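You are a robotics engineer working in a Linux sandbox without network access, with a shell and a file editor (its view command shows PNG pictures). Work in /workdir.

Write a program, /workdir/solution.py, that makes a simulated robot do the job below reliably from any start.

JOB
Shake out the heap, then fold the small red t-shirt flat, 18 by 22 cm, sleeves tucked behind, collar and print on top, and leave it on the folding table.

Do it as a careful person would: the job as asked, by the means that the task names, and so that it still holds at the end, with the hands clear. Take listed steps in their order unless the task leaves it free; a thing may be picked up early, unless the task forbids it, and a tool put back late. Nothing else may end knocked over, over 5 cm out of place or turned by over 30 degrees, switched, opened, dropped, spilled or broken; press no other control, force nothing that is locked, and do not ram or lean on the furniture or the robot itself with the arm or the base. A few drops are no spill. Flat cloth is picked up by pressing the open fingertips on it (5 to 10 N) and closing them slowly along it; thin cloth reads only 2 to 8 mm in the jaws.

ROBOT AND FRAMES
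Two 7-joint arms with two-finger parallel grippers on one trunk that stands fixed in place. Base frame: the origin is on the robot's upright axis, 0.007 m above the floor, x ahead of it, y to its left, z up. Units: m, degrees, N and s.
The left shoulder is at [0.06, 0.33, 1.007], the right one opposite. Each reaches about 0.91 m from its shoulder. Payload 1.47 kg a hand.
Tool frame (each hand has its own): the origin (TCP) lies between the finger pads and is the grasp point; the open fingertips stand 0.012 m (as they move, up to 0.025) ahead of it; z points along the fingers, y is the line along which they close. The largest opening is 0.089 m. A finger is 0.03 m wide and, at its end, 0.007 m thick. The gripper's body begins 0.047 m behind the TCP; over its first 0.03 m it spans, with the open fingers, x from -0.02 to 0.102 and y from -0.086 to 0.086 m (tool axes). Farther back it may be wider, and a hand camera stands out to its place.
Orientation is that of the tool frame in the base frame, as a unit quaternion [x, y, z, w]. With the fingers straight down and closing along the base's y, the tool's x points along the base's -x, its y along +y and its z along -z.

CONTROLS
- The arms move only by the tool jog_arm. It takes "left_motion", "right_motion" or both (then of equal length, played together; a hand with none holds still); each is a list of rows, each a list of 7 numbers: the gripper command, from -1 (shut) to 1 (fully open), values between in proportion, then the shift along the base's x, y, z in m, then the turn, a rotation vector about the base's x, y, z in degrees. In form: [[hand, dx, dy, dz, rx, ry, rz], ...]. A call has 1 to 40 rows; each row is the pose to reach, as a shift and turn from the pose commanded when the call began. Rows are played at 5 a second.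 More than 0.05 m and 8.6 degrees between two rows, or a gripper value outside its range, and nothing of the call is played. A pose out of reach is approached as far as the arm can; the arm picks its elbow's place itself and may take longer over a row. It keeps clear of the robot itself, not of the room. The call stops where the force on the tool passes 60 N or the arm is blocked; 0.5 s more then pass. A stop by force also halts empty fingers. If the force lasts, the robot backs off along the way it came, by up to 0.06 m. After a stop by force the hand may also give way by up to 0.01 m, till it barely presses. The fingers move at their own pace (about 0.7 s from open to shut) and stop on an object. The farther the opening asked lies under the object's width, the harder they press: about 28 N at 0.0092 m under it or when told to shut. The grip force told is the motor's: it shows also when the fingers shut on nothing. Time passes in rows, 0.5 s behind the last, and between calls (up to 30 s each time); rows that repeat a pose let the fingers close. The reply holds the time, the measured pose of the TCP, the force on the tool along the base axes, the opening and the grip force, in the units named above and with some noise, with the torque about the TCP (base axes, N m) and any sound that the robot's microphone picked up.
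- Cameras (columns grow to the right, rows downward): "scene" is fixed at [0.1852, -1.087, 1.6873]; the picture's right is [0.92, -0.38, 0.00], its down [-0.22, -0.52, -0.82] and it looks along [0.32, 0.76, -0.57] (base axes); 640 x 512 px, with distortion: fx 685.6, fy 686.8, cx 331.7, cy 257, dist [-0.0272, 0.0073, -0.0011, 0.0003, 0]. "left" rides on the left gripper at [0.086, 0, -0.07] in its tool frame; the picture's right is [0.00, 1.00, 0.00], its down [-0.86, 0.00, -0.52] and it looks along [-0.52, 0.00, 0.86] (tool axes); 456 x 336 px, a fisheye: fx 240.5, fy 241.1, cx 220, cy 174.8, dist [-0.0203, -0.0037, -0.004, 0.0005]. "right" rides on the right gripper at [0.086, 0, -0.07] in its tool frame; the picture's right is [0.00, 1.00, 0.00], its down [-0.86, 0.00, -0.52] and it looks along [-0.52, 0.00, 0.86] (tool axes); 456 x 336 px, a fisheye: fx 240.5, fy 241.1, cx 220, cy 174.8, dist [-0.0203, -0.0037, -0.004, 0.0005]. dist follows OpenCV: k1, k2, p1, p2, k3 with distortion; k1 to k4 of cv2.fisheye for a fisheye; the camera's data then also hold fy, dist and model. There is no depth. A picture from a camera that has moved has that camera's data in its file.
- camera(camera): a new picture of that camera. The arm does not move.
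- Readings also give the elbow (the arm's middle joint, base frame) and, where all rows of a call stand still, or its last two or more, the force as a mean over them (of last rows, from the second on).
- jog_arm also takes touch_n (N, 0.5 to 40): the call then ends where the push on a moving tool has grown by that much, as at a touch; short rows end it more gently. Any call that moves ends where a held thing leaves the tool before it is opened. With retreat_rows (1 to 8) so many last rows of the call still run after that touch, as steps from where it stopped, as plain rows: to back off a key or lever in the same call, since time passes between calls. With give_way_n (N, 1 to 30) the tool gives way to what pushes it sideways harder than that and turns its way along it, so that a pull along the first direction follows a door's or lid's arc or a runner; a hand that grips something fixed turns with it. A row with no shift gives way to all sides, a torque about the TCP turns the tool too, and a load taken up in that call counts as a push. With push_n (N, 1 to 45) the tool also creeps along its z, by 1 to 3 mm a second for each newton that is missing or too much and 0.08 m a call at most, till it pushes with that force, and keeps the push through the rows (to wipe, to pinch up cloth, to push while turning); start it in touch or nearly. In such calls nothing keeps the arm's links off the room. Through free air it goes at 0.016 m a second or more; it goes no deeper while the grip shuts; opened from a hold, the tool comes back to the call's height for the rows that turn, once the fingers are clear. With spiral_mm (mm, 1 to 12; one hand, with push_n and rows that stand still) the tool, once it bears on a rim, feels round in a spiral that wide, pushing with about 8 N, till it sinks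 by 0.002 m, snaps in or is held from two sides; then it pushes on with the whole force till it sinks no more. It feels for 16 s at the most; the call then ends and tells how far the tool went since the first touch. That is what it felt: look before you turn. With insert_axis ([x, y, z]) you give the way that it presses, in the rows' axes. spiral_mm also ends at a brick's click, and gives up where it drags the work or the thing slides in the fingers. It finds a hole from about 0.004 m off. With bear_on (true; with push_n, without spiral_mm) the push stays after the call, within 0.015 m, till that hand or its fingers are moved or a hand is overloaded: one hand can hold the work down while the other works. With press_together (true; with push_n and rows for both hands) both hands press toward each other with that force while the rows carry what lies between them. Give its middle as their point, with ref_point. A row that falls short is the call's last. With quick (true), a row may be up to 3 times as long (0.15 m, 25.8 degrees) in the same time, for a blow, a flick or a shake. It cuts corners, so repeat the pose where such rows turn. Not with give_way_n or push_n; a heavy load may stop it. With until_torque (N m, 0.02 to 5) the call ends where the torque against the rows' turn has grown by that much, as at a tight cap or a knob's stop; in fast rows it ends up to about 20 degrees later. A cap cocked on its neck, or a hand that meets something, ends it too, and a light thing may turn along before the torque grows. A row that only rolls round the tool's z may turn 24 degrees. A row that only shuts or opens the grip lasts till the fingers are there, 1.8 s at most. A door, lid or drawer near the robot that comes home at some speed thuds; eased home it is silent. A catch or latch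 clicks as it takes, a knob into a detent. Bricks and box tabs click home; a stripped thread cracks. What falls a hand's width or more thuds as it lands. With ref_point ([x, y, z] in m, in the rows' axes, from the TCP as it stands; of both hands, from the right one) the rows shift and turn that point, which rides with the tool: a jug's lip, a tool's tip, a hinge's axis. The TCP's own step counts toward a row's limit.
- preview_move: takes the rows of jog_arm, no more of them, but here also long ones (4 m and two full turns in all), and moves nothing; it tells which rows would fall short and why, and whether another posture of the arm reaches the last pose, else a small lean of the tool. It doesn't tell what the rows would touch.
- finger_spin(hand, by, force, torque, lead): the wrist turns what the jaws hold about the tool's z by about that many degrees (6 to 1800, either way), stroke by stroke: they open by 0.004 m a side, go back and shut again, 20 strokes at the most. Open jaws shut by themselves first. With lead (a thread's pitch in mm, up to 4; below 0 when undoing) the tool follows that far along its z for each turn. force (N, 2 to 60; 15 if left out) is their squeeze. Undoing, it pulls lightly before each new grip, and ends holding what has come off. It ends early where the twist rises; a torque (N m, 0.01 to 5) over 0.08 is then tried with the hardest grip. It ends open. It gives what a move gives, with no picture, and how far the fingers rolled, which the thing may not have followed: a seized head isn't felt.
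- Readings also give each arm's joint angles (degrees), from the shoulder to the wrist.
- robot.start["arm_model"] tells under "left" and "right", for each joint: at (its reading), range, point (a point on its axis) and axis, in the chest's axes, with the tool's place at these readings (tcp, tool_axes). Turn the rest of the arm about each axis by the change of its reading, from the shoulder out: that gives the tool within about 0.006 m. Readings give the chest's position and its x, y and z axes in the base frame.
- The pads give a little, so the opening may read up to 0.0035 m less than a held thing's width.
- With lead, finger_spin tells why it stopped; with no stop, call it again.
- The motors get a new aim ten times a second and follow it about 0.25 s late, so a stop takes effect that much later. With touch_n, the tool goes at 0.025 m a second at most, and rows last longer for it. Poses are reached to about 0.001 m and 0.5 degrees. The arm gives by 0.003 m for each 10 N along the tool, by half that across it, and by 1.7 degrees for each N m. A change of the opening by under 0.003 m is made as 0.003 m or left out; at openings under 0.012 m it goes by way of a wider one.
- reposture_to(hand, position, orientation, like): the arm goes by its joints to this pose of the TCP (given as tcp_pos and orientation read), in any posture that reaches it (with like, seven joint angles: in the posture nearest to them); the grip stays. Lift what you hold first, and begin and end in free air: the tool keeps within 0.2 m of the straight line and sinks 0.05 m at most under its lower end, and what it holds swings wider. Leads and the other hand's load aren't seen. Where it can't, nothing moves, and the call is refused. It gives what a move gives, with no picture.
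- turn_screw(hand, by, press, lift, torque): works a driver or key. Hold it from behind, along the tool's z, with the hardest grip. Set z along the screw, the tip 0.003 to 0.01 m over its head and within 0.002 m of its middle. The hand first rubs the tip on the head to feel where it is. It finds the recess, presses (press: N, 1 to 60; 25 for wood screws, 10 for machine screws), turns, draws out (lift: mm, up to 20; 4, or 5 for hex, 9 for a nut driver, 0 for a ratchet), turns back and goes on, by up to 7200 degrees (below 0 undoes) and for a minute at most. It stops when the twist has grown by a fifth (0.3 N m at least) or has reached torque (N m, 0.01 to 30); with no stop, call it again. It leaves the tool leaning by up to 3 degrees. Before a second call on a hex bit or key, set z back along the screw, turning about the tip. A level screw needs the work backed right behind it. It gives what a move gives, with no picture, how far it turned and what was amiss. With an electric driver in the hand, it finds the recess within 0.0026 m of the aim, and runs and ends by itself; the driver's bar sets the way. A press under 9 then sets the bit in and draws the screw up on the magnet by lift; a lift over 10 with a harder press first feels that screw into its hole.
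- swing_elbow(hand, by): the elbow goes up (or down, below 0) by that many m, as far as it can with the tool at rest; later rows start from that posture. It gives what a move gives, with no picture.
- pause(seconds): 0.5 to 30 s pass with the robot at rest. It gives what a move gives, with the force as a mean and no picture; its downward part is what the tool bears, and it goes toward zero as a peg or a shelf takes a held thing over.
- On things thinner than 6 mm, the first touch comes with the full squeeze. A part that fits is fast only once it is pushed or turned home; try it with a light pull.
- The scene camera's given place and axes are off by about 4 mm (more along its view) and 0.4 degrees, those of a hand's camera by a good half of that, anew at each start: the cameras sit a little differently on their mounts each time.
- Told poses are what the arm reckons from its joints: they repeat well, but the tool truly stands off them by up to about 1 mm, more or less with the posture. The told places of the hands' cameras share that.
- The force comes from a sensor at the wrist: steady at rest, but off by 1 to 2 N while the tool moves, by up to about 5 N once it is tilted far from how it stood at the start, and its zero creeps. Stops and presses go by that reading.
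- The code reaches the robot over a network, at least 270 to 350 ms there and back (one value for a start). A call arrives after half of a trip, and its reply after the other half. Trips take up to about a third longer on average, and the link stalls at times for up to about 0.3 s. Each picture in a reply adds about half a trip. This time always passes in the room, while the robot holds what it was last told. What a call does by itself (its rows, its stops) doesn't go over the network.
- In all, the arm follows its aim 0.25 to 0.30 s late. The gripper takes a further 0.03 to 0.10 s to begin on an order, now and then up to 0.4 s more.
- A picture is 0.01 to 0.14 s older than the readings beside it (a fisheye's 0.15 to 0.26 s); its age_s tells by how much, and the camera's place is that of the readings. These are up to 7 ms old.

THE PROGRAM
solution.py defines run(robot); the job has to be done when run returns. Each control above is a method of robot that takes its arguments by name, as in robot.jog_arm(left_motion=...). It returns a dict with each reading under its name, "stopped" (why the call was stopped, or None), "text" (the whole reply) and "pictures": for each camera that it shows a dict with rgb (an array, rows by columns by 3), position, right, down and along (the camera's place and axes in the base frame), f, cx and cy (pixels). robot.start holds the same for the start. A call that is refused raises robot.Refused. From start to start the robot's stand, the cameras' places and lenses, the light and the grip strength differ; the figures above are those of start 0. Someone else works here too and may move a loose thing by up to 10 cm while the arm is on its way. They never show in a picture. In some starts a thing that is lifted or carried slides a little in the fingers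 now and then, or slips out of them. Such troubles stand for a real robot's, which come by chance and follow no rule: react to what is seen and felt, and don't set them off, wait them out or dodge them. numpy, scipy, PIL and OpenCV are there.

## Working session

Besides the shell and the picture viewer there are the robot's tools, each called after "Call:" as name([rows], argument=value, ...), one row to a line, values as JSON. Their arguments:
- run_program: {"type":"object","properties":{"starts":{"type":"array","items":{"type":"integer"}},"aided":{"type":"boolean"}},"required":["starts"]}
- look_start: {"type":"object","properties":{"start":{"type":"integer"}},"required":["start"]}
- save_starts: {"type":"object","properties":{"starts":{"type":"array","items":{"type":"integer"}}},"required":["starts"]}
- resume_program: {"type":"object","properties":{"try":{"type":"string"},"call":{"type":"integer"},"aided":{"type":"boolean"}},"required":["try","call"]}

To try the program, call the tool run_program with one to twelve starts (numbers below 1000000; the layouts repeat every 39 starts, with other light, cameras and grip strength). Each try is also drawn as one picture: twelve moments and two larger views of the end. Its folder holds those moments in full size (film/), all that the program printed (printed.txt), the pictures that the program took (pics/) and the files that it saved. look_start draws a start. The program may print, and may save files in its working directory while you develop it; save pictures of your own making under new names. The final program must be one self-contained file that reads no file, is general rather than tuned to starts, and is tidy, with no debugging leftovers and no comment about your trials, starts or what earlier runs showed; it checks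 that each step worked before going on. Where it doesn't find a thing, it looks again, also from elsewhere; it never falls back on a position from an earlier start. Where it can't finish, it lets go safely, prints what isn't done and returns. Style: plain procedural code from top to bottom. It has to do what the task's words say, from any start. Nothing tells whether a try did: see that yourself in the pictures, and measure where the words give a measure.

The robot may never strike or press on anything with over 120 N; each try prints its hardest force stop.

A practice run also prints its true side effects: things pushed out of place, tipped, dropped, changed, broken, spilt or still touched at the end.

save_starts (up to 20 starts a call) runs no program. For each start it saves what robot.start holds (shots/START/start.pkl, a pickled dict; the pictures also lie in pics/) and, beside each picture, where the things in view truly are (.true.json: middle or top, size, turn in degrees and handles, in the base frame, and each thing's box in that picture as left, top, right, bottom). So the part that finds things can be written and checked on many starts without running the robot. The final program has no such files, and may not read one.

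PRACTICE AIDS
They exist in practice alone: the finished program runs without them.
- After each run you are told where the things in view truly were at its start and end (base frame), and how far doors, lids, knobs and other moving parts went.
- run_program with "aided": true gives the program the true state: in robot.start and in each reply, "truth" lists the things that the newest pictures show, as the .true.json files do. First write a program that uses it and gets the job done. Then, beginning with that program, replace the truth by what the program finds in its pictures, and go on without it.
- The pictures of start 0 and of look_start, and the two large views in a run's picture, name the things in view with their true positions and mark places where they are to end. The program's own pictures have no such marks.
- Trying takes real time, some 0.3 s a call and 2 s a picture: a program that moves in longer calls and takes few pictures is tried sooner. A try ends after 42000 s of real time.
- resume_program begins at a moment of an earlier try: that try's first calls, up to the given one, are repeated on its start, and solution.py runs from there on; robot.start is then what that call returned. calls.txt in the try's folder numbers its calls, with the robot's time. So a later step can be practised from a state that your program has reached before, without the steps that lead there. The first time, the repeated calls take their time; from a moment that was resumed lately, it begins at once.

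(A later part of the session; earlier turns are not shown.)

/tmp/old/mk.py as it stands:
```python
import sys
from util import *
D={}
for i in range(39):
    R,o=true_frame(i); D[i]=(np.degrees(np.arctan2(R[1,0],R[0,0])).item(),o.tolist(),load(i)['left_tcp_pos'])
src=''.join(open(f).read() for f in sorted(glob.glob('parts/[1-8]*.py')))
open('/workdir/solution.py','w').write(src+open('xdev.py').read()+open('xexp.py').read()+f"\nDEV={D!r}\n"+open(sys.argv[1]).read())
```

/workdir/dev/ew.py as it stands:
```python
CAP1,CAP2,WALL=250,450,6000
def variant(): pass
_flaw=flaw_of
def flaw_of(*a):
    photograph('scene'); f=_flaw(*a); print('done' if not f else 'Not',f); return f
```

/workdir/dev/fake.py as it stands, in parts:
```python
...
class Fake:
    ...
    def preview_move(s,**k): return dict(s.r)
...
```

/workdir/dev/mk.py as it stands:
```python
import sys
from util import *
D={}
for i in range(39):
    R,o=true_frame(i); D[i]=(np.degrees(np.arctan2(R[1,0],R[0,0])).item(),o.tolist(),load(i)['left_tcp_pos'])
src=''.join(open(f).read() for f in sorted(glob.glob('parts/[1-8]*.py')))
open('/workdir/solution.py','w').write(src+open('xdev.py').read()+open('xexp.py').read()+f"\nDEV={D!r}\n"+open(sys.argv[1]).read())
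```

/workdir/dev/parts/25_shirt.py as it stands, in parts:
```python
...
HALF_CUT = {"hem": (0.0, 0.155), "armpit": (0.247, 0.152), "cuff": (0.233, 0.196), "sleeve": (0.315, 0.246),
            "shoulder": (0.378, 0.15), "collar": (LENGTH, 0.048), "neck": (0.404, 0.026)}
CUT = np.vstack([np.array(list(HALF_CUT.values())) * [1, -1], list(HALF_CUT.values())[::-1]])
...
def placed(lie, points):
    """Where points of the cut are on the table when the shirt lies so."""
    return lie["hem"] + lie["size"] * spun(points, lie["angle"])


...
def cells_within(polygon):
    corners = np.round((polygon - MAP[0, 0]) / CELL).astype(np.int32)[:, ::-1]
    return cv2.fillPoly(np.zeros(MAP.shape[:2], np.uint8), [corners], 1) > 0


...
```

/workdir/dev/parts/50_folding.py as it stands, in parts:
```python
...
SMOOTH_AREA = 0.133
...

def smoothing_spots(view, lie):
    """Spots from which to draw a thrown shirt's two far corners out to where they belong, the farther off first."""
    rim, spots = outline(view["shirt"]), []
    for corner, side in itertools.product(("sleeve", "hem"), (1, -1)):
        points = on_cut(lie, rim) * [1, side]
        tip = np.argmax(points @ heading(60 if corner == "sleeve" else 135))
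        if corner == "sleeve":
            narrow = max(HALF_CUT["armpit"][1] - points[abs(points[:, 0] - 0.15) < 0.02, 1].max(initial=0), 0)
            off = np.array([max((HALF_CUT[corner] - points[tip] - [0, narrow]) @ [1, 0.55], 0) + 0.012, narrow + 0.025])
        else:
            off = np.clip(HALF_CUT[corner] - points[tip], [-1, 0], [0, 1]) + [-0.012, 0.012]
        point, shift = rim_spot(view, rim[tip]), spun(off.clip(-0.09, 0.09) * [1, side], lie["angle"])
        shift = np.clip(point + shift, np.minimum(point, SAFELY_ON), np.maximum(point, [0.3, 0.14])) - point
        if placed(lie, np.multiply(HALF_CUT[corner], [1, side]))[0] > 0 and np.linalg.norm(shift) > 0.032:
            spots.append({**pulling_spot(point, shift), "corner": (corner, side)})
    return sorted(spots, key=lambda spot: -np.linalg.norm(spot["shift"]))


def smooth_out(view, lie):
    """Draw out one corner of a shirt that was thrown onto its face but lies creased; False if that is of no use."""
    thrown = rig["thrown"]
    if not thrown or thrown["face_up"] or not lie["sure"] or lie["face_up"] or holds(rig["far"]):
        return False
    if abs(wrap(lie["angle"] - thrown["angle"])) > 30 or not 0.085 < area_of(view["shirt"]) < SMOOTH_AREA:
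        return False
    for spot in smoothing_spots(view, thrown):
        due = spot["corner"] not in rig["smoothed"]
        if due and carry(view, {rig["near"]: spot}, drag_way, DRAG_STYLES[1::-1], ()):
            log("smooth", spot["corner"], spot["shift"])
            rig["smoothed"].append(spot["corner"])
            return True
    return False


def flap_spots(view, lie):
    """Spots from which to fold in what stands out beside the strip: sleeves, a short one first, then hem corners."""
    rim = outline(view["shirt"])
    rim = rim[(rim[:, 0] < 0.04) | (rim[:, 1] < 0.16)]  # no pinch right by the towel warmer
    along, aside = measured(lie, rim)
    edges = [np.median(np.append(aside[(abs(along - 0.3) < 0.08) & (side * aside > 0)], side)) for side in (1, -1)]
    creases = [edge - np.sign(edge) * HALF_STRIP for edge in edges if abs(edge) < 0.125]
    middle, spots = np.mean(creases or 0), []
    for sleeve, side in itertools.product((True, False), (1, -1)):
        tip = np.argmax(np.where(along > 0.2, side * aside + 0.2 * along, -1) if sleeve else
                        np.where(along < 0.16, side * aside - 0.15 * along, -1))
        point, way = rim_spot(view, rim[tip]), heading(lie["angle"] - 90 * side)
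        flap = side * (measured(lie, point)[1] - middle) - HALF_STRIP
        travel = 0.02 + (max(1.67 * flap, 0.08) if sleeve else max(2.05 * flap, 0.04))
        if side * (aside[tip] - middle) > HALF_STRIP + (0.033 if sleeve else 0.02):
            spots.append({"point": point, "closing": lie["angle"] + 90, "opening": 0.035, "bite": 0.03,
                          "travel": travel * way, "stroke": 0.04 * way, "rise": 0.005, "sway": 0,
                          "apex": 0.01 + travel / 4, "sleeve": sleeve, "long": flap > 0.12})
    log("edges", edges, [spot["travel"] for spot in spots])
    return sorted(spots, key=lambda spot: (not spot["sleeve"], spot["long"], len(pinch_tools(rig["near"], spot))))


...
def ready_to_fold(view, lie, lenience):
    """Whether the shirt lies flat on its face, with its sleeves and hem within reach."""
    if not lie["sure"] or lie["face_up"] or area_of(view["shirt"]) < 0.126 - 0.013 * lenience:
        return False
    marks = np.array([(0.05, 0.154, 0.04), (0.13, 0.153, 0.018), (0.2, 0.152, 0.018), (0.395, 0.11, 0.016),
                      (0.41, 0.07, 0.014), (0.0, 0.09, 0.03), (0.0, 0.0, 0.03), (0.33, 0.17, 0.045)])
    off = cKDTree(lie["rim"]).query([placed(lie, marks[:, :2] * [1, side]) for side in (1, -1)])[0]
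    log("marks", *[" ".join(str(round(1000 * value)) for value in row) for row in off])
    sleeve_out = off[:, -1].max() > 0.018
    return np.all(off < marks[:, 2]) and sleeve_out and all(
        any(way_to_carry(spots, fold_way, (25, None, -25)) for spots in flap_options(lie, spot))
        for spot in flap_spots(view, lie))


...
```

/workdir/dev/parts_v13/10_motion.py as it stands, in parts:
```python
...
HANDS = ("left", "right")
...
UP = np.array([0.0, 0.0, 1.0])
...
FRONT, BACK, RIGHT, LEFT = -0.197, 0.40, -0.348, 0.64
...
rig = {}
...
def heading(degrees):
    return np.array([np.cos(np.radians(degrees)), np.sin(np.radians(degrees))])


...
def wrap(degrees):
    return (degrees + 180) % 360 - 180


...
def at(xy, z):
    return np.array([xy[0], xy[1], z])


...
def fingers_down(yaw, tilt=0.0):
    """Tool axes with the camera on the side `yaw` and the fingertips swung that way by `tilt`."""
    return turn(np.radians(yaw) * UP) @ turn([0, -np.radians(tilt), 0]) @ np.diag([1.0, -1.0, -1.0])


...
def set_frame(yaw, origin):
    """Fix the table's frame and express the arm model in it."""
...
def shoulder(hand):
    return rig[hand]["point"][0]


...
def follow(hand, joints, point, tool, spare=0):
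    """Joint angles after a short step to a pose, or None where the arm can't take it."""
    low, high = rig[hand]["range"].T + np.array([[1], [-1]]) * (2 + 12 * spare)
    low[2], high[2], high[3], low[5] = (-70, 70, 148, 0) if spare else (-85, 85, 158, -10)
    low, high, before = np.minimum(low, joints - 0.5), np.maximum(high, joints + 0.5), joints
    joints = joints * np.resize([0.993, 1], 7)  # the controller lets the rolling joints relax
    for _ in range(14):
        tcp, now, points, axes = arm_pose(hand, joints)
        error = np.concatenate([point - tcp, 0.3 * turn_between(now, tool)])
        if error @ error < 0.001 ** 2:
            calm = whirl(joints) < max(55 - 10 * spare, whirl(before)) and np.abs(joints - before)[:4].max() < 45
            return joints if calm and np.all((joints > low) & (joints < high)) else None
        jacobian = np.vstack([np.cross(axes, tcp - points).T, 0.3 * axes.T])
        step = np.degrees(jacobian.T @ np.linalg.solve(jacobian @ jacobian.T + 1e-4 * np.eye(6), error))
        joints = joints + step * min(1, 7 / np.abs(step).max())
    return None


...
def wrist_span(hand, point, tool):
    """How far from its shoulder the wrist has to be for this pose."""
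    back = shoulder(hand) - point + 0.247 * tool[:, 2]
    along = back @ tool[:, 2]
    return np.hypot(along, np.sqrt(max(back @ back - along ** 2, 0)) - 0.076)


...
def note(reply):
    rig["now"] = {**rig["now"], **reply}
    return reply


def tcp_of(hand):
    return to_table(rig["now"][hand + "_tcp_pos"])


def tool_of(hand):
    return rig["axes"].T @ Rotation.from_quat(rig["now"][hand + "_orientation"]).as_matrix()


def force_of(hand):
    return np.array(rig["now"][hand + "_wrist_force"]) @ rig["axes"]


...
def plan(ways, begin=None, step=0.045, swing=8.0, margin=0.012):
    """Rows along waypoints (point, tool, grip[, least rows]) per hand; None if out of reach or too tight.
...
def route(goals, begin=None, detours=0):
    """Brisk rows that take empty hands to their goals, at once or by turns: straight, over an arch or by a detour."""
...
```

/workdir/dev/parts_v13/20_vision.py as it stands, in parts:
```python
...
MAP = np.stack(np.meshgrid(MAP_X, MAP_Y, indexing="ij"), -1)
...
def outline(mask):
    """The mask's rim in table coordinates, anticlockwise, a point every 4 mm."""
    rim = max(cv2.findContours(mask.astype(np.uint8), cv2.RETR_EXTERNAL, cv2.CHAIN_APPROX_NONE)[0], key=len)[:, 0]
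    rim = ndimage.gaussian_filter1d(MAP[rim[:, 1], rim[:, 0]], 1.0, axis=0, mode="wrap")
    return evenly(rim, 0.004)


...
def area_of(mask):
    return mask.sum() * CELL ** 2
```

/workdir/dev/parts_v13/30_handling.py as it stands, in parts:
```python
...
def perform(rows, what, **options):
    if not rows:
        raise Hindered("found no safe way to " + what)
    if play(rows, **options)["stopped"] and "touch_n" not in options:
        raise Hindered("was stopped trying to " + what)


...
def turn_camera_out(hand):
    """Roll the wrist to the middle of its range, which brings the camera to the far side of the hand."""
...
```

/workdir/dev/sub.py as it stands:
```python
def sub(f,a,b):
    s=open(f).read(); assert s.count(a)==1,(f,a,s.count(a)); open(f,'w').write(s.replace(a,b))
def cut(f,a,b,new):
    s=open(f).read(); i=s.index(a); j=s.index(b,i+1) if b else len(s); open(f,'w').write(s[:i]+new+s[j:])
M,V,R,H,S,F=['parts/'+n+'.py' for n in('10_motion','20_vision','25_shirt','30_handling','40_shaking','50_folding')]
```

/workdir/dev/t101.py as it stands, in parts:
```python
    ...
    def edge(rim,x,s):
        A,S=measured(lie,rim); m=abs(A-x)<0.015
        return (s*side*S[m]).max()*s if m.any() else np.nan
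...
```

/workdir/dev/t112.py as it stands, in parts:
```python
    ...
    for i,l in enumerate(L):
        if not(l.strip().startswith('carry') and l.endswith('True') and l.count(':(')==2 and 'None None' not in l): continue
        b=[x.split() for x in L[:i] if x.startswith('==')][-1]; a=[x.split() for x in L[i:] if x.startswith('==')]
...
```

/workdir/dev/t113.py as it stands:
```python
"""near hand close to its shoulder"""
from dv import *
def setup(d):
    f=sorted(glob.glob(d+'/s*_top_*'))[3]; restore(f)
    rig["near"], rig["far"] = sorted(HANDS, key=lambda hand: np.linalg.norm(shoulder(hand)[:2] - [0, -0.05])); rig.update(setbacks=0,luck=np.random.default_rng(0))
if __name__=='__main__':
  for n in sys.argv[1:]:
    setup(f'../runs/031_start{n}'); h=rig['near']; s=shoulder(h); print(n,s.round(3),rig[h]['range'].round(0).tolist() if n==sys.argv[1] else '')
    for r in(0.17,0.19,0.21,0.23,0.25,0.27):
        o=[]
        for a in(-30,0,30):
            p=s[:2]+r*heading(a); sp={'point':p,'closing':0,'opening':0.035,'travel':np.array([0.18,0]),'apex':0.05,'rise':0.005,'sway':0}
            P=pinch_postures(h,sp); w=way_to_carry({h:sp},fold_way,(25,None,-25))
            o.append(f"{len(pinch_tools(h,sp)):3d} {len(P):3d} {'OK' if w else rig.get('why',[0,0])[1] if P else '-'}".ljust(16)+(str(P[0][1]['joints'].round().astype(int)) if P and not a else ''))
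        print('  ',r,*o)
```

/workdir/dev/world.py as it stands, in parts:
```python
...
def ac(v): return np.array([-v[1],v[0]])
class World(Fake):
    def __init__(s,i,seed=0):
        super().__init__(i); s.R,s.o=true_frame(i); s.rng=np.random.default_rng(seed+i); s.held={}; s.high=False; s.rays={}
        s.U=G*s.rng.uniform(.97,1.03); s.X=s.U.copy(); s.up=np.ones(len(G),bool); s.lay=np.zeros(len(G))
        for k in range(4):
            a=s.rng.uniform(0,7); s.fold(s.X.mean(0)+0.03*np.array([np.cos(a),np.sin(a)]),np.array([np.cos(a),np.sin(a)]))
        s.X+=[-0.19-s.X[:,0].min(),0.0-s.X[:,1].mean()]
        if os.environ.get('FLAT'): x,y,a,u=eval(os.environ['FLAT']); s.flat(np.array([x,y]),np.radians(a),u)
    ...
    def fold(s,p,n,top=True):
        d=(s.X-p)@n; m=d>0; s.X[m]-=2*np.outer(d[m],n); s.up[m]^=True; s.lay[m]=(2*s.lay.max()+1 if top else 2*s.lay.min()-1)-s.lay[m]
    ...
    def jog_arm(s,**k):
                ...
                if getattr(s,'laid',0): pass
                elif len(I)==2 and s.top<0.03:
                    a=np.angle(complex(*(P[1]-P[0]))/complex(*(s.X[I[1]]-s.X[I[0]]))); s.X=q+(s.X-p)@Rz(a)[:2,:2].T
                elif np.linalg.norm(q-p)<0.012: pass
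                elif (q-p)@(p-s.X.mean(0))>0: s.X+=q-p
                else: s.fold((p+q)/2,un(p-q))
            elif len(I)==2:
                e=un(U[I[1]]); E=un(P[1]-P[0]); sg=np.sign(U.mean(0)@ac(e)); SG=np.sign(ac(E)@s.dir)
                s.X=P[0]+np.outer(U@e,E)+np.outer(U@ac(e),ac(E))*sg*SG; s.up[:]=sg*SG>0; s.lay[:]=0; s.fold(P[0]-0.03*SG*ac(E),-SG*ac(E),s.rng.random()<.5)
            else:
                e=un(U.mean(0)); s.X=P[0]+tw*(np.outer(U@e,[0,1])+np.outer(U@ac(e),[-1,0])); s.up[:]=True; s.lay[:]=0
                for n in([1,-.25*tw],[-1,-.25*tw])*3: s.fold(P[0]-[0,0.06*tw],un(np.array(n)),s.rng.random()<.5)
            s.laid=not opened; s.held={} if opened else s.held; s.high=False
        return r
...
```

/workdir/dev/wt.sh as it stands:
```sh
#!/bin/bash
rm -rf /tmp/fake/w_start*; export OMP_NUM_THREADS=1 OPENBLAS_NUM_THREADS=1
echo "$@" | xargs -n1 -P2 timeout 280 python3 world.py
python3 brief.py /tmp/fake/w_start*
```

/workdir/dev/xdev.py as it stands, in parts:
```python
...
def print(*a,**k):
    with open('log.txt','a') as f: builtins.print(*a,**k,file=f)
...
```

```bash
cd /workdir/dev; cat xdev.py; echo -----; cat xexp.py; grep -l preview_move e*.py; cat e19.py | head -40
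```

```text
# ================= development harness
import pickle, time, builtins
def print(*a,**k):
    with open('log.txt','a') as f: builtins.print(*a,**k,file=f)
def short(v):
    if isinstance(v,np.ndarray): return str(v.round(3).tolist()) if v.size<=4 else '.'
    if isinstance(v,(float,np.floating)): return f'{v:.3f}'
    if isinstance(v,dict): return '{'+' '.join(f'{k}:{short(x)}' for k,x in v.items())+'}'
    if isinstance(v,(list,tuple)): return '('+' '.join(map(short,v))+')' if len(v)<6 else '.'
    return str(v)[:40]
def log(*a): print('  ',*map(short,a))
def status(tag=''):
    r=rig['now']
    print(f"{r['t']:.0f}s/{time.time()-rig['w']:.0f}",tag,*[f"{h[0]}{short(tcp_of(h))}w{r[h+'_gripper_width']*1000:.1f}" for h in HANDS if rig['grip'][h]<0])
def traced(*names):
    for n in names:
        def w(*a,_f=globals()[n],_n=n,**k):
            try: return _f(*a,**k)
            finally: status(_n)
        globals()[n]=w
class Spy:
    def __init__(s,r): s.r=r; s.start=r.start; s.Refused=r.Refused
    def __getattr__(s,n): return getattr(s.r,n)
    def jog_arm(s,**k):
        t=rig['now']['t']; r=s.r.jog_arm(**k); keep=lambda d:{a:b for a,b in d.items() if a.startswith(('left_','right_')) or a in('t','stopped')}
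        with open('jogs.pk','ab') as f: pickle.dump((keep(rig['now']),k,keep(r)),f)
        if r['stopped'] and 'as was asked' not in r['stopped']: print('  STOPPED',r['stopped'])
        for l in r['text'].split('\n'):
            if l and not l.startswith(('t:','left_','right_','chest','left joints','right joints','stops so','hardest','stopped in')): print('  >',l)
        return r
    def reposture_to(s,**k):
        print('  reposture',k['hand'],rig['now'][k['hand']+'_joint angles'],np.round(k['like']),rig['now']['t']); r=s.r.reposture_to(**k); print('    ->',r[k['hand']+'_joint angles'],r['t'],r['stopped']); return r
    def camera(s,camera):
        r=s.r.camera(camera=camera); rig['n']+=1
        if 'axes' not in rig: return r
        t=[t for t in r.get('truth',[]) if 'shirt' in t['name']]
        rig['truth']={k:(to_table(v) if k in('centre','corners','own_corners','neck') else v) for k,v in t[0].items()} if t else None
        tag='scene' if camera=='scene' else 'top' if tcp_of(camera)[2]>0.35 else 'near'
        pickle.dump(dict(pic=r['pictures'][camera],R=rig['axes'],o=rig['origin'],truth=rig['truth'],tag=tag,memo=rig.get('memo'),start={k:rig['start'][k] for k in('arm_model','chest position','chest axes')},r={k:v for k,v in rig['now'].items() if k not in('pictures','text','arm_model')}),open(f"s{rig['n']:03d}_{tag}_{camera}.pkl",'wb'))
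        if tag=='top': print(f"== s{rig['n']:03d} {rig['now']['t']:.0f}s",rig['truth'] and rig['truth']['lies_open'],rig['truth'] and round(rig['truth'].get('top_z',0)-rig['origin'][2],3))
        return r
class Cap(Exception): pass
_step,_find,_run=next_step,find_table,run
def next_step(attempt):
    rig['memo']=dict(attempt)
    if rig['now']['t']>(CAP2 if attempt['lie'] else CAP1) or time.time()-rig['w']>WALL+(400 if attempt['lie'] else 0): look(-0.07); raise Cap()
    return _step(attempt)
def find_table():
    if 'flat' in dir(rig['robot'].r):
        set_frame(YAW,ORG); rig["near"], rig["far"] = sorted(HANDS, key=lambda hand: np.linalg.norm(shoulder(hand)[:2] - [0, -0.05]))
        for h in(rig['far'],rig['near']): turn_camera_out(h)
        feel_table(rig['start']['pictures'])
    else: _find()
    log('frame',NO,rig['yaw']-YAW,(rig['origin']-ORG)@rig['axes'])
def run(robot):
    global YAW,ORG,NO
    NO=min(DEV,key=lambda i:np.linalg.norm(np.array(DEV[i][2])-robot.start.get('left_tcp_pos',0)))
    YAW,ORG,_=DEV[NO]; rig.update(n=0,w=time.time(),why=None); variant()
    try: _run(Spy(robot))
    except Cap: print('CAP')
    except Exception:
        import traceback; print(traceback.format_exc()[-900:])
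traced('pinch','stretch','let_go')
-----

def close_look(c,dy=0.0,z=0.30):
    near=rig['near']
    def poses():
        for dx,yaw in itertools.product((0,-0.04,0.04),(0,-30,30)):
            tool=fingers_down(yaw,39-np.degrees(np.arctan2(0.15+dx,z)))
            yield at(c+[dx,dy],z)-tool@HAND_CAMERA,tool,WIDE
    rows=first(route({near:p}) for p in poses()); perform(rows and rows+2*rows[-1:],'look closely',quick=True)
    v=photograph(near); t=rig['truth']; print(f"  close s{rig['n']:03d} {rig['now']['t']:.0f}s",t and round(t.get('top_z',0)-rig['origin'][2],3)); return {**v,'shirt':shirt_cells(v)}
e2.py
CAP1,CAP2,WALL=1500,1700,7500
def variant(): pass
_flaw=flaw_of
def flaw_of(view,lie,slack):
    photograph('scene'); f=_flaw(view,lie,0); print('done' if not f else 'Not',f)
    c=MAP[view['shirt']].mean(0); way=-heading(lie['angle'])
    try:
        close_look(c,-0.05); close_look(c,0.05)
        pat(c,way,(-0.07,-0.02,0.03,0.08)); close_look(c)
    except Hindered as e: log('exp',*str(e).split(),rig['why'])
    return f or 'again'
_let=let_go
def let_go(hands,strokes=None):
    if len(hands)==2 and rig.get('memo') and rig['memo']['halved']==False and rig['memo']['flaps']: photograph('scene')
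    return _let(hands,strokes)
```

```bash
cd /workdir/dev; cat > e22.py <<'E'
CAP1,CAP2,WALL=1500,1700,9500
def variant(): pass
def find_table():
    set_frame(YAW,ORG); rig["near"], rig["far"] = sorted(HANDS, key=lambda hand: np.linalg.norm(shoulder(hand)[:2] - [0, -0.05]))
    for h in(rig['far'],rig['near']): turn_camera_out(h)
def shake_out_and_fold():
    h=rig['near']; s=shoulder(h); a=-30 if h=='right' else 5
    for tilt in (0,-20,15):
        p=at(s[:2]+0.3*heading(a),0.05)
        perform(route({h:(p+0.08*UP,fingers_down(a,tilt),0.0)}),'x',quick=True); perform(plan({h:[(p,None,None)]}),'x')
        d=rig['axes']@at(-heading(a),0)
        print('tilt',tilt,rig['robot'].preview_move(**{h+'_motion':[[0,*(0.01*k*d).tolist(),0,0,0] for k in range(1,17)]})['text'][:600])
        for k in range(5):
            note(rig['robot'].jog_arm(**{h+'_motion':[[0,*(0.013*d).tolist(),0,0,0],[0,*(0.026*d).tolist(),0,0,0]]}))
            print('  r',round(0.3-0.026*(k+1),3),np.linalg.norm(tcp_of(h)[:2]-s[:2]).round(3),tcp_of(h)[2].round(3),round(wrist_span(h,tcp_of(h),tool_of(h)),3),rig['now'][h+'_joint angles'],force_of(h).round(1))
            if rig['now']['stopped'] or np.linalg.norm(tcp_of(h)[:2]-s[:2])>0.3-0.026*(k+1)+0.012: break
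        note(rig['robot'].jog_arm(**{h+'_motion':[[0,*(-0.04*k*d+[0,0,0.02*k]).tolist(),0,0,0] for k in(1,2,3)]}))
E
python3 mk.py e22.py
```

```text
(no output)
```

Call:
run_program(starts=[7,3], aided=true)

```text
start 7: the program ran to its end; ended at 30 s after 21 calls; force stops 0; side effects: none; picture: runs/032_start7/film.png
truly, at the start (base frame, m): folding table top [0.439, -0.487, 0.859], turned -129.0 degrees; small red t-shirt middle [0.354, -0.385, 0.889], its own corners (two of the hem, then the upper outer ends) [[0.425, -0.422, 0.86], [0.356, -0.397, 0.86], [0.31, -0.337, 0.86], [0.343, -0.482, 0.86]], the middle of its top edge [0.265, -0.35, 0.855], 19% lying open; guest towel middle [0.492, 0.269, 1.11], its own corners [[0.365, 0.358, 0.938], [0.605, 0.164, 0.94], [0.618, 0.182, 0.971], [0.384, 0.369, 0.972]], 5% lying open
truly, at the end (base frame, m): folding table top [0.439, -0.487, 0.859], turned -129.0 degrees; small red t-shirt middle [0.354, -0.385, 0.889], its own corners (two of the hem, then the upper outer ends) [[0.425, -0.422, 0.86], [0.356, -0.397, 0.86], [0.31, -0.337, 0.86], [0.343, -0.482, 0.86]], the middle of its top edge [0.265, -0.35, 0.855], 19% lying open; guest towel middle [0.492, 0.269, 1.11], its own corners [[0.365, 0.358, 0.938], [0.605, 0.164, 0.94], [0.618, 0.182, 0.971], [0.384, 0.369, 0.972]], 5% lying open; tumble dryer water tank middle [0.037, -0.819, 0.777], slid to 0.0 (shut 0.0, open 0.2); hand towel middle [0.276, -1.025, 0.861], its own corners [[0.319, -1.265, 0.864], [0.511, -1.033, 0.852], [0.232, -0.802, 0.841], [0.057, -1.03, 0.874]], 100% lying open
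truly, parts that move: tumble dryer water tank slides from 0 (shut) to 200 (open) mm: 0 at the start, 0 to 0 on the way, 0 at the end

start 3: the program ran to its end; ended at 5 s after 2 calls; force stops 0; side effects: none; picture: runs/032_start3/film.png
truly, at the start (base frame, m): folding table top [0.485, 0.448, 0.845], turned -38.0 degrees; small red t-shirt middle [0.386, 0.377, 0.871], its own corners (two of the hem, then the upper outer ends) [[0.416, 0.43, 0.847], [0.407, 0.395, 0.874], [0.332, 0.463, 0.846], [0.476, 0.427, 0.846]], the middle of its top edge [0.364, 0.355, 0.852], 22% lying open; towel warmer switch middle [0.328, 0.684, 0.879], turned to -7.0 degrees (shut -7.0, open 7.0); towel warmer door middle [0.21, 0.776, 1.044], turned to 0.0 degrees (shut 0.0, open 110.0); towel warmer plug middle [0.653, 0.822, 1.045], turned -38.0 degrees; towel warmer cord middle [0.615, 0.815, 0.907]
truly, at the end (base frame, m): folding table top [0.485, 0.448, 0.845], turned -38.0 degrees; small red t-shirt middle [0.386, 0.377, 0.871], its own corners (two of the hem, then the upper outer ends) [[0.416, 0.43, 0.847], [0.407, 0.395, 0.874], [0.332, 0.463, 0.846], [0.476, 0.427, 0.846]], the middle of its top edge [0.364, 0.355, 0.852], 22% lying open; towel warmer switch middle [0.328, 0.684, 0.879], turned to -7.0 degrees (shut -7.0, open 7.0)
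truly, parts that move: towel warmer switch turns from -7 (shut) to 7 (open) degrees: -7 at the start, -7 to -7 on the way, -7 at the end; towel warmer door turns from 0 (shut) to 110 (open) degrees: 0 at the start, 0 to 0 on the way, 0 at the end
```

```bash
cd /workdir/dev; cut -c1-330 ../runs/032_start7/log.txt | head -60; tail -2 ../runs/032_start3/log.txt
```

```text
tilt 0 every row is in reach
  r 0.274 0.274 0.05 0.247 [-36.4, -42.6, -31.5, 158.2, -23.5, 61.9, 19.7] [ 0.2  0.2 -0.1]
  r 0.248 0.248 0.05 0.227 [-38.8, -49.4, -29.0, 162.0, -23.8, 65.4, 20.5] [0.3 0.3 0. ]
  r 0.222 0.222 0.049 0.208 [-40.4, -57.2, -27.3, 165.6, -24.2, 70.0, 21.4] [-0.2  0.1 -0.2]
  r 0.196 0.196 0.049 0.19 [-42.7, -65.4, -24.8, 169.0, -23.2, 75.2, 21.3] [-0.1 -0.2  0.1]
  r 0.17 0.17 0.049 0.175 [-44.7, -74.6, -22.1, 172.1, -21.5, 81.7, 21.0] [ 0.1 -0.4  0. ]
tilt -20 every row is in reach
  r 0.274 0.275 0.05 0.329 [-29.9, -21.7, -36.7, 142.5, -10.9, 75.7, 11.4] [-0.4 -0.6  0. ]
  r 0.248 0.249 0.05 0.307 [-30.4, -28.3, -35.9, 147.0, -13.5, 77.1, 14.4] [-0.2 -0.3 -0.4]
  r 0.222 0.223 0.05 0.284 [-32.7, -34.5, -33.6, 151.3, -14.9, 79.1, 16.5] [-0.5 -0.3 -0.5]
  r 0.196 0.197 0.05 0.263 [-34.9, -40.8, -31.3, 155.3, -15.7, 81.6, 18.2] [-0.4 -0.2 -0.5]
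  r 0.17 0.17 0.05 0.243 [-37.2, -47.5, -29.0, 159.4, -16.1, 84.7, 19.5] [-0.7 -0.3 -0.4]
Not done: the shirt is not folded as asked (found no safe way to x).
Not done: the shirt is not folded as asked (found no safe way to x).
```

```bash
cd /workdir/dev; cat > ed.py <<'E'
from sub import *
sub(M,'(-70, 70, 148, 0) if spare else (-85, 85, 158, -10)','(-70, 70, 165, 0) if spare else (-85, 85, 172, -10)')
sub(F,'''    rim, spots = outline(view["shirt"]), []
    for corner, side in''','''    rim, spots = outline(view["shirt"]), []
    for corner, side in''')
sub(F,'''            off = np.array([max((HALF_CUT[corner] - points[tip] - [0, narrow]) @ [1, 0.55], 0) + 0.012, narrow + 0.025])
''','''            short = max((HALF_CUT[corner] - points[tip] - [0, narrow]) @ [1, 0.55], 0)
            off = np.array([short + 0.012, narrow + max(0.025, overhang_of(lie) - 0.03)])
''')
sub(F,'''def smoothing_spots(view, lie):''','''def overhang_of(lie):
    return FRONT - placed(lie, CUT)[:, 0].min()


def spread_area(view, lie):
    """The area that the shirt covers, with what should be hanging over the table's edge."""
    return area_of(view["shirt"] | cells_within(placed(lie, CUT)) & (MAP[..., 0] < FRONT))


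def smoothing_spots(view, lie):''')
sub(F,'''    if abs(wrap(lie["angle"] - thrown["angle"])) > 30 or not 0.085 < area_of(view["shirt"]) < SMOOTH_AREA:
        return False
''','''    smooth = spread_area(view, lie) > SMOOTH_AREA and overhang_of(lie) < 0.07
    if smooth or spread_area(view, lie) < 0.085 or abs(wrap(lie["angle"] - thrown["angle"])) > 30:
        return False
''')
sub(F,'or area_of(view["shirt"]) < 0.126 - 0.013 * lenience:','or spread_area(view, lie) < 0.126 - 0.013 * lenience:')
sub(F,'side * aside + 0.2 * along, -1)','side * aside + 0.4 * along, -1)')
sub('world.py',"s.fold(P[0]-0.03*SG*ac(E),","s.fold(P[0]-0.022*SG*ac(E),")
sub('world.py',"s.U=G*s.rng.uniform(.97,1.03)","s.U=G*s.rng.uniform(.985,1.03)")
E
python3 ed.py; python3 t113.py 224; python3 mk.py ew.py; FLAT="0.07,-0.05,0,1" ./wt.sh 7 20 29 46 59 68; grep -h -E "laid|smooth" /tmp/fake/w_start*/log.txt | cut -c1-120
```

```text
224 [-0.359 -0.1    0.164] [[-175.0, 175.0], [-116.0, 118.0], [-175.0, 175.0], [-3.0, 181.0], [-175.0, 175.0], [-95.0, 178.0], [-175.0, 175.0]]
   0.17  56  48 OK        56  48 OK      [-50 -41  -3 165   5  75  20]  56  48 OK      
   0.19  60  54 OK        60  54 OK      [-49 -35  -3 162   6  72  20]  60  54 OK      
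   0.21  85  61 OK        85  61 OK      [-49 -30  -3 159   7  70  20]  85  62 OK      
   0.23  87  87 OK        87  87 OK      [-47 -46   3 169   3  57  28]  87  87 OK      
   0.25  91  89 OK        91  89 OK      [-47 -40   3 166   2  54  28]  91  89 OK      
   0.27 105  95 OK       105  95 OK      [-47 -34   3 163   2  51  28] 105  95 OK      
7 299s |.93 HrHl |.86 TUGs1 |.92 Fr |.7 Fr |.5 . . . SW |.5 . . . S.190 |.32 |.32 rect 58.760 Not the print does not lie open on top !<the print does not lie open on top (right room [0.> |.32 1s |.39 ?? |.61 HrTr* |.93 Fr |.72 Fr |.47 . . SW |.47 . . . S.190 |.29 |.29 rect 0.172 0.253 0.959 59.000 0.007 0.085 Not the fold is off size, 17 by 25 cm !<the fold is off size, 17 by 25 cm (right room [-0.> |.29 CAP
20 265s |.9 HrHl |.81 TUGs1 |.89 Fr |.68 Fr |.47 . . . SW |.47 . . . . . . . . . SW |.47 . . . . . . . . S.233 |.33 |.33 rect 30.160 Not the print does not lie open on top !<the print does not lie open on top (right room [-0> |.33 1s |.4 ?? |.72 HlTr* |.76 HlNl |.76 HlHr |.9 CAP
29 170s |.88 HrHl |.81 TUGs1 |.88 Fr |.69 Fr |.48 . . SW |.48 |.48 . . . . . . . . . SW |.48 Fr |.46 S.010 |.26 |.26 rect 0.183 0.219 0.920 84.760 0.005 -0.003 done None The shirt is shaken out and folded, and lies on the table wi
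46 304s |.9 HrHl |.84 TUGs1 |.9 Fr |.67 Fr |.48 . . . . . . . . SW |.48 |.48 . . . . . S.233 |.33 |.33 |.33 |.33 rect 36.800 Not the print does not lie open on top !<the print does not lie open on top (right room [-0> |.33 |.33 1s |.38 ?? |.69 HrTr* |.91 Fr |.73 Fr |.46 . . SW |.46 . . . . . S.233 |.32 |.32 rect 30.800 Not the print does not lie open on top !<the print does not lie open on top (right room [-0> |.32 CAP
59 184s |.94 HrHl |.86 TUGs1 |.93 Fr |.7 Fr |.5 . . . . . . . . SW |.5 |.5 . . . . . . . . . SW |.5 Fr |.47 . . . . . . . . . SW |.47 S.010 |.26 |.26 rect 0.186 0.212 0.939 89.920 0.004 0.001 done None The shirt is shaken out and folded, and lies on the table wi
68 182s |.9 HrHl |.82 TUGs1 |.89 Fr |.7 Fr |.49 . . SW |.49 |.49 . . . . . . . . . SW |.49 Fr |.46 . . . . . . . . . SW |.46 S.010 |.25 |.25 rect 0.183 0.218 0.919 86.080 0.005 -0.003 done None The shirt is shaken out and folded, and lies on the table wi
   laid 0.318 True False [-0.042, -0.236] ([-0.02, 0.1] 80.000)
   smooth (sleeve 1) [0.087, -0.027]
   laid 0.450 False False [0.12, 0.0] ([-0.115, -0.08] 0.000)
   laid 0.467 True False [0.12, 0.0] ([-0.115, -0.06] 0.000)
   laid 0.425 True False [0.12, 0.0] ([-0.115, -0.02] 0.000)
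   laid 0.318 True True [0.1, 0.0] ([-0.14, -0.09] 0.000)
   laid 0.314 True False [-0.062, -0.232] ([0.0, 0.1] 75.000)
   smooth (sleeve 1) [0.083, -0.038]
   laid 0.318 True False [-0.042, -0.236] ([0.0, 0.1] 80.000)
   smooth (sleeve 1) [0.072, -0.025]
   laid 0.482 False False [0.12, 0.0] ([-0.115, -0.07] 0.000)
   laid 0.347 True True [0.08, 0.0] ([-0.14, -0.11] 0.000)
   laid 0.328 True False [-0.062, -0.232] ([0.0, 0.1] 75.000)
   smooth (sleeve 1) [0.08, -0.034]
   laid 0.317 True False [-0.062, -0.232] ([0.0, 0.1] 75.000)
   smooth (sleeve 1) [0.084, -0.035]
   laid 0.323 True False [-0.042, -0.236] ([0.0, 0.1] 80.000)
   smooth (sleeve 1) [0.07, -0.025]
   laid 0.452 False False [0.12, 0.0] ([-0.115, -0.08] 0.000)
   laid 0.348 True True [0.08, 0.0] ([-0.14, -0.11] 0.000)
```

```bash
cd /workdir/dev; grep -l "0.190)}.*True\|0.233)}.*True" ../runs/0[23]*/log.txt; for n in 7 29 59; do grep -E "==|strip|carry|goal|HIND" /tmp/fake/w_start$n/log.txt | sed -n '/strip/,$p' | sed 's/((0.800 1) (0.800 0) (0.400 1) (0.200 0))//; s/ None None//g' | cut -c1-170 | head -32; echo; done
```

```text
../runs/023_start7/log.txt
   strip 0.187 0.422 {hem:[0.067, 0.075] size:1.000 angle:259.775}
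   carry {left:([-0.082, -0.299] [0.066, 0.367] 0.010) right:([0.076, -0.324] [0.065, 0.36] 0.010)} (45 25) (right reach [-0.03, -0.226, 0.072])
   carry {left:([-0.082, -0.299] [0.066, 0.367] 0.010) right:([0.076, -0.324] [0.065, 0.36] 0.010)} (8 None -8) (right reach [-0.03, -0.226, 0.072])
   goal {hem:[-0.085, 0.333] angle:-90.000 size:1.000}
   carry {left:([-0.009, 0.08]) right:([-0.082, -0.299])}  (left reach [-0.042, 0.132, 0.039])
   carry {left:([-0.009, 0.08]) right:([0.076, -0.324])}  True
== s013 97s 0.5 -0.859
   strip 0.188 0.422 {hem:[-0.071, 0.326] size:1.000 angle:-91.751}
   carry {left:([-0.163, -0.066] [0.011, 0.371] 0.010) right:([-0.001, -0.064] [0.011, 0.357] 0.010)} (45 25) (right room [-0.054, 0.171, 0.174])
   carry {left:([-0.163, -0.066] [0.011, 0.371] 0.010) right:([-0.001, -0.064] [0.011, 0.357] 0.010)} (8 None -8) (right room [-0.045, 0.204, 0.168])
   carry {left:([-0.163, -0.066] [0.008, 0.266] 0.190) right:([-0.001, -0.064] [0.008, 0.252] 0.190)} (45 25) (right room [-0.048, 0.135, 0.168])
   carry {left:([-0.163, -0.066] [0.008, 0.266] 0.190) right:([-0.001, -0.064] [0.008, 0.252] 0.190)} (8 None -8) True
== s016 114s 0.32 -0.859
== s017 141s 0.32 -0.859
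   HINDERED the print does not lie open on top (right room [0.008, 0.238, 0.06])
== s019 142s 0.32 -0.859
== s021 161s 0.39 -0.859
== s025 183s 0.61 -0.859
== s028 206s 0.93 -0.859
   carry {right:([0.272, -0.094] [-0.259, -0.098] 0.005)} (45 25) True
== s030 221s 0.72 -0.859
   carry {right:([-0.164, -0.261] [0.282, 0.107] 0.005)} (45 25) True
== s032 237s 0.47 -0.859
   strip 0.174 0.422 {hem:[-0.048, 0.118] size:1.000 angle:290.658}
   carry {left:([0.023, -0.281] [-0.134, 0.355] 0.010) right:([0.161, -0.217] [-0.126, 0.334] 0.010)} (45 25) (right room [0.169, -0.137, 0.168])
   carry {left:([0.023, -0.281] [-0.134, 0.355] 0.010) right:([0.161, -0.217] [-0.126, 0.334] 0.010)} (8 None -8) (right room [0.169, -0.137, 0.168])
   goal {hem:[-0.085, 0.333] angle:-90.000 size:1.000}
   carry {left:([-0.111, 0.084]) right:([0.023, -0.281])}  True
== s035 252s 0.47 -0.859
   strip 0.175 0.422 {hem:[-0.078, 0.327] size:1.000 angle:-91.845}
   carry {left:([-0.165, -0.07] [0.012, 0.38] 0.010) right:([-0.013, -0.063] [0.012, 0.357] 0.010)} (45 25) (right reach [-0.065, 0.185, 0.175])
   carry {left:([-0.165, -0.07] [0.012, 0.38] 0.010) right:([-0.013, -0.063] [0.012, 0.357] 0.010)} (8 None -8) (right room [-0.057, 0.203, 0.168])

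   strip 0.186 0.411 {hem:[0.086, 0.101] size:1.000 angle:254.721}
   carry {left:([-0.095, -0.253] [0.095, 0.347] 0.010) right:([0.058, -0.3] [0.097, 0.357] 0.010)} (45 25) (right reach [-0.047, -0.19, 0.052])
   carry {left:([-0.095, -0.253] [0.095, 0.347] 0.010) right:([0.058, -0.3] [0.097, 0.357] 0.010)} (8 None -8) (right reach [-0.047, -0.19, 0.052])
   goal {hem:[-0.085, 0.386] angle:-90.000 size:1.000}
   goal {hem:[-0.085, 0.416] angle:-90.000 size:1.000}
   goal {hem:[-0.085, 0.446] angle:-90.000 size:1.000}
   carry {right:([-0.012, 0.059])} ((0.800 1) (0.800 0)) True
== s012 97s 0.48 -0.843
== s013 98s 0.48 -0.843
   strip 0.186 0.411 {hem:[-0.006, 0.381] size:1.000 angle:258.190}
   carry {left:([-0.17, 0.022] [0.072, 0.345] 0.010) right:([-0.016, -0.026] [0.078, 0.374] 0.010)} (45 25) (right room [-0.035, 0.208, 0.181])
   carry {left:([-0.17, 0.022] [0.072, 0.345] 0.010) right:([-0.016, -0.026] [0.078, 0.374] 0.010)} (8 None -8) (arms [-0.046, 0.153, 0.18])
   carry {left:([-0.17, 0.022] [0.051, 0.242] 0.190) right:([-0.016, -0.026] [0.057, 0.272] 0.190)} (45 25) (arms [-0.055, 0.11, 0.195])
   carry {left:([-0.17, 0.022] [0.051, 0.242] 0.190) right:([-0.016, -0.026] [0.057, 0.272] 0.190)} (8 None -8) (arms [-0.056, 0.105, 0.195])
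   carry {left:([-0.17, 0.022] [0.041, 0.198] 0.233) right:([-0.016, -0.026] [0.048, 0.227] 0.233)} (45 25) (arms [-0.059, 0.089, 0.223])
   carry {left:([-0.17, 0.022] [0.041, 0.198] 0.233) right:([-0.016, -0.026] [0.048, 0.227] 0.233)} (8 None -8) (right room [-0.001, 0.171, 0.13])
   carry {left:([-0.17, 0.022] [0.072, 0.345] 0.010) right:([-0.016, -0.026] [0.078, 0.374] 0.010)} (-25) (arms [-0.047, 0.15, 0.18])
   carry {left:([-0.17, 0.022] [0.051, 0.242] 0.190) right:([-0.016, -0.026] [0.057, 0.272] 0.190)} (-25) (right room [-0.006, 0.194, 0.146])
   carry {left:([-0.17, 0.022] [0.041, 0.198] 0.233) right:([-0.016, -0.026] [0.048, 0.227] 0.233)} (-25) (right room [0.022, 0.185, 0.073])
   goal {hem:[-0.085, 0.386] angle:-90.000 size:1.000}
   carry {left:([-0.069, 0.376]) right:([-0.016, -0.026])}  True
== s016 112s 0.48 -0.843
   carry {right:([0.015, 0.356] [-0.06, 0.001] 0.005)} (45 25) True
== s018 126s 0.46 -0.843
   strip 0.186 0.410 {hem:[-0.079, 0.382] size:1.000 angle:-90.983}
   carry {left:([-0.171, -0.002] [0.006, 0.353] 0.010) right:([-0.013, -0.018] [0.007, 0.381] 0.010)} (45 25) True
== s021 143s 0.26 -0.843
== s022 170s 0.26 -0.843

   strip 0.188 0.425 {hem:[0.09, 0.091] size:1.000 angle:254.675}
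   carry {left:([-0.093, -0.271] [0.099, 0.363] 0.010) right:([0.065, -0.307] [0.096, 0.351] 0.010)} (45 25) (right reach [-0.021, -0.199, 0.068])
   carry {left:([-0.093, -0.271] [0.099, 0.363] 0.010) right:([0.065, -0.307] [0.096, 0.351] 0.010)} (8 None -8) (right reach [-0.021, -0.199, 0.068])
   goal {hem:[-0.085, 0.427] angle:-90.000 size:1.000}
   carry {left:([0.015, 0.105]) right:([-0.093, -0.271])}  (left reach [0.002, 0.128, 0.037])
   carry {left:([0.015, 0.105]) right:([0.065, -0.307])}  (left reach [0.005, 0.112, 0.063])
   goal {hem:[-0.085, 0.457] angle:-90.000 size:1.000}
   carry {left:([0.015, 0.105]) right:([-0.093, -0.271])}  (left reach [0.002, 0.131, 0.037])
   carry {left:([0.015, 0.105]) right:([0.065, -0.307])}  (left reach [0.005, 0.112, 0.063])
   goal {hem:[-0.085, 0.367] angle:-90.000 size:1.000}
   carry {left:([0.015, 0.105]) right:([-0.093, -0.271])}  (left reach [0.002, 0.124, 0.037])
   carry {left:([0.015, 0.105]) right:([0.065, -0.307])}  (left reach [0.005, 0.112, 0.063])
   carry {right:([-0.006, 0.054])} ((0.800 1) (0.800 0)) True
== s012 96s 0.5 -0.857
== s013 97s 0.5 -0.857
   strip 0.188 0.424 {hem:[-0.005, 0.387] size:1.000 angle:258.295}
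   carry {left:([-0.168, 0.02] [0.074, 0.358] 0.010) right:([-0.011, -0.014] [0.075, 0.362] 0.010)} (45 25) (right room [-0.015, -0.007, 0.064])
   carry {left:([-0.168, 0.02] [0.074, 0.358] 0.010) right:([-0.011, -0.014] [0.075, 0.362] 0.010)} (8 None -8) (right room [-0.015, -0.007, 0.064])
   carry {left:([-0.168, 0.02] [0.053, 0.255] 0.190) right:([-0.011, -0.014] [0.054, 0.259] 0.190)} (45 25) (right room [-0.011, -0.014, 0.062])
   carry {left:([-0.168, 0.02] [0.053, 0.255] 0.190) right:([-0.011, -0.014] [0.054, 0.259] 0.190)} (8 None -8) (right room [-0.011, -0.014, 0.062])
   carry {left:([-0.168, 0.02] [0.044, 0.211] 0.233) right:([-0.011, -0.014] [0.045, 0.215] 0.233)} (45 25) (right room [-0.011, -0.014, 0.064])
   carry {left:([-0.168, 0.02] [0.044, 0.211] 0.233) right:([-0.011, -0.014] [0.045, 0.215] 0.233)} (8 None -8) (right room [-0.011, -0.014, 0.064])
   carry {left:([-0.168, 0.02] [0.074, 0.358] 0.010) right:([-0.011, -0.014] [0.075, 0.362] 0.010)} (-25) (right room [-0.015, -0.007, 0.064])
   carry {left:([-0.168, 0.02] [0.053, 0.255] 0.190) right:([-0.011, -0.014] [0.054, 0.259] 0.190)} (-25) (right room [-0.011, -0.014, 0.062])
   carry {left:([-0.168, 0.02] [0.044, 0.211] 0.233) right:([-0.011, -0.014] [0.045, 0.215] 0.233)} (-25) (right room [-0.011, -0.014, 0.064])
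   goal {hem:[-0.085, 0.397] angle:-90.000 size:1.000}
   carry {left:([-0.062, 0.394]) right:([-0.168, 0.02])}  True
== s016 111s 0.5 -0.857
   carry {right:([0.015, 0.373] [-0.06, 0.001] 0.005)} (45 25) True
== s018 126s 0.47 -0.857
   strip 0.188 0.425 {hem:[-0.078, 0.388] size:1.000 angle:-91.392}
   carry {left:([-0.169, -0.003] [0.009, 0.368] 0.010) right:([-0.01, -0.004] [0.009, 0.362] 0.010)} (45 25) (right room [-0.064, 0.234, 0.174])
```

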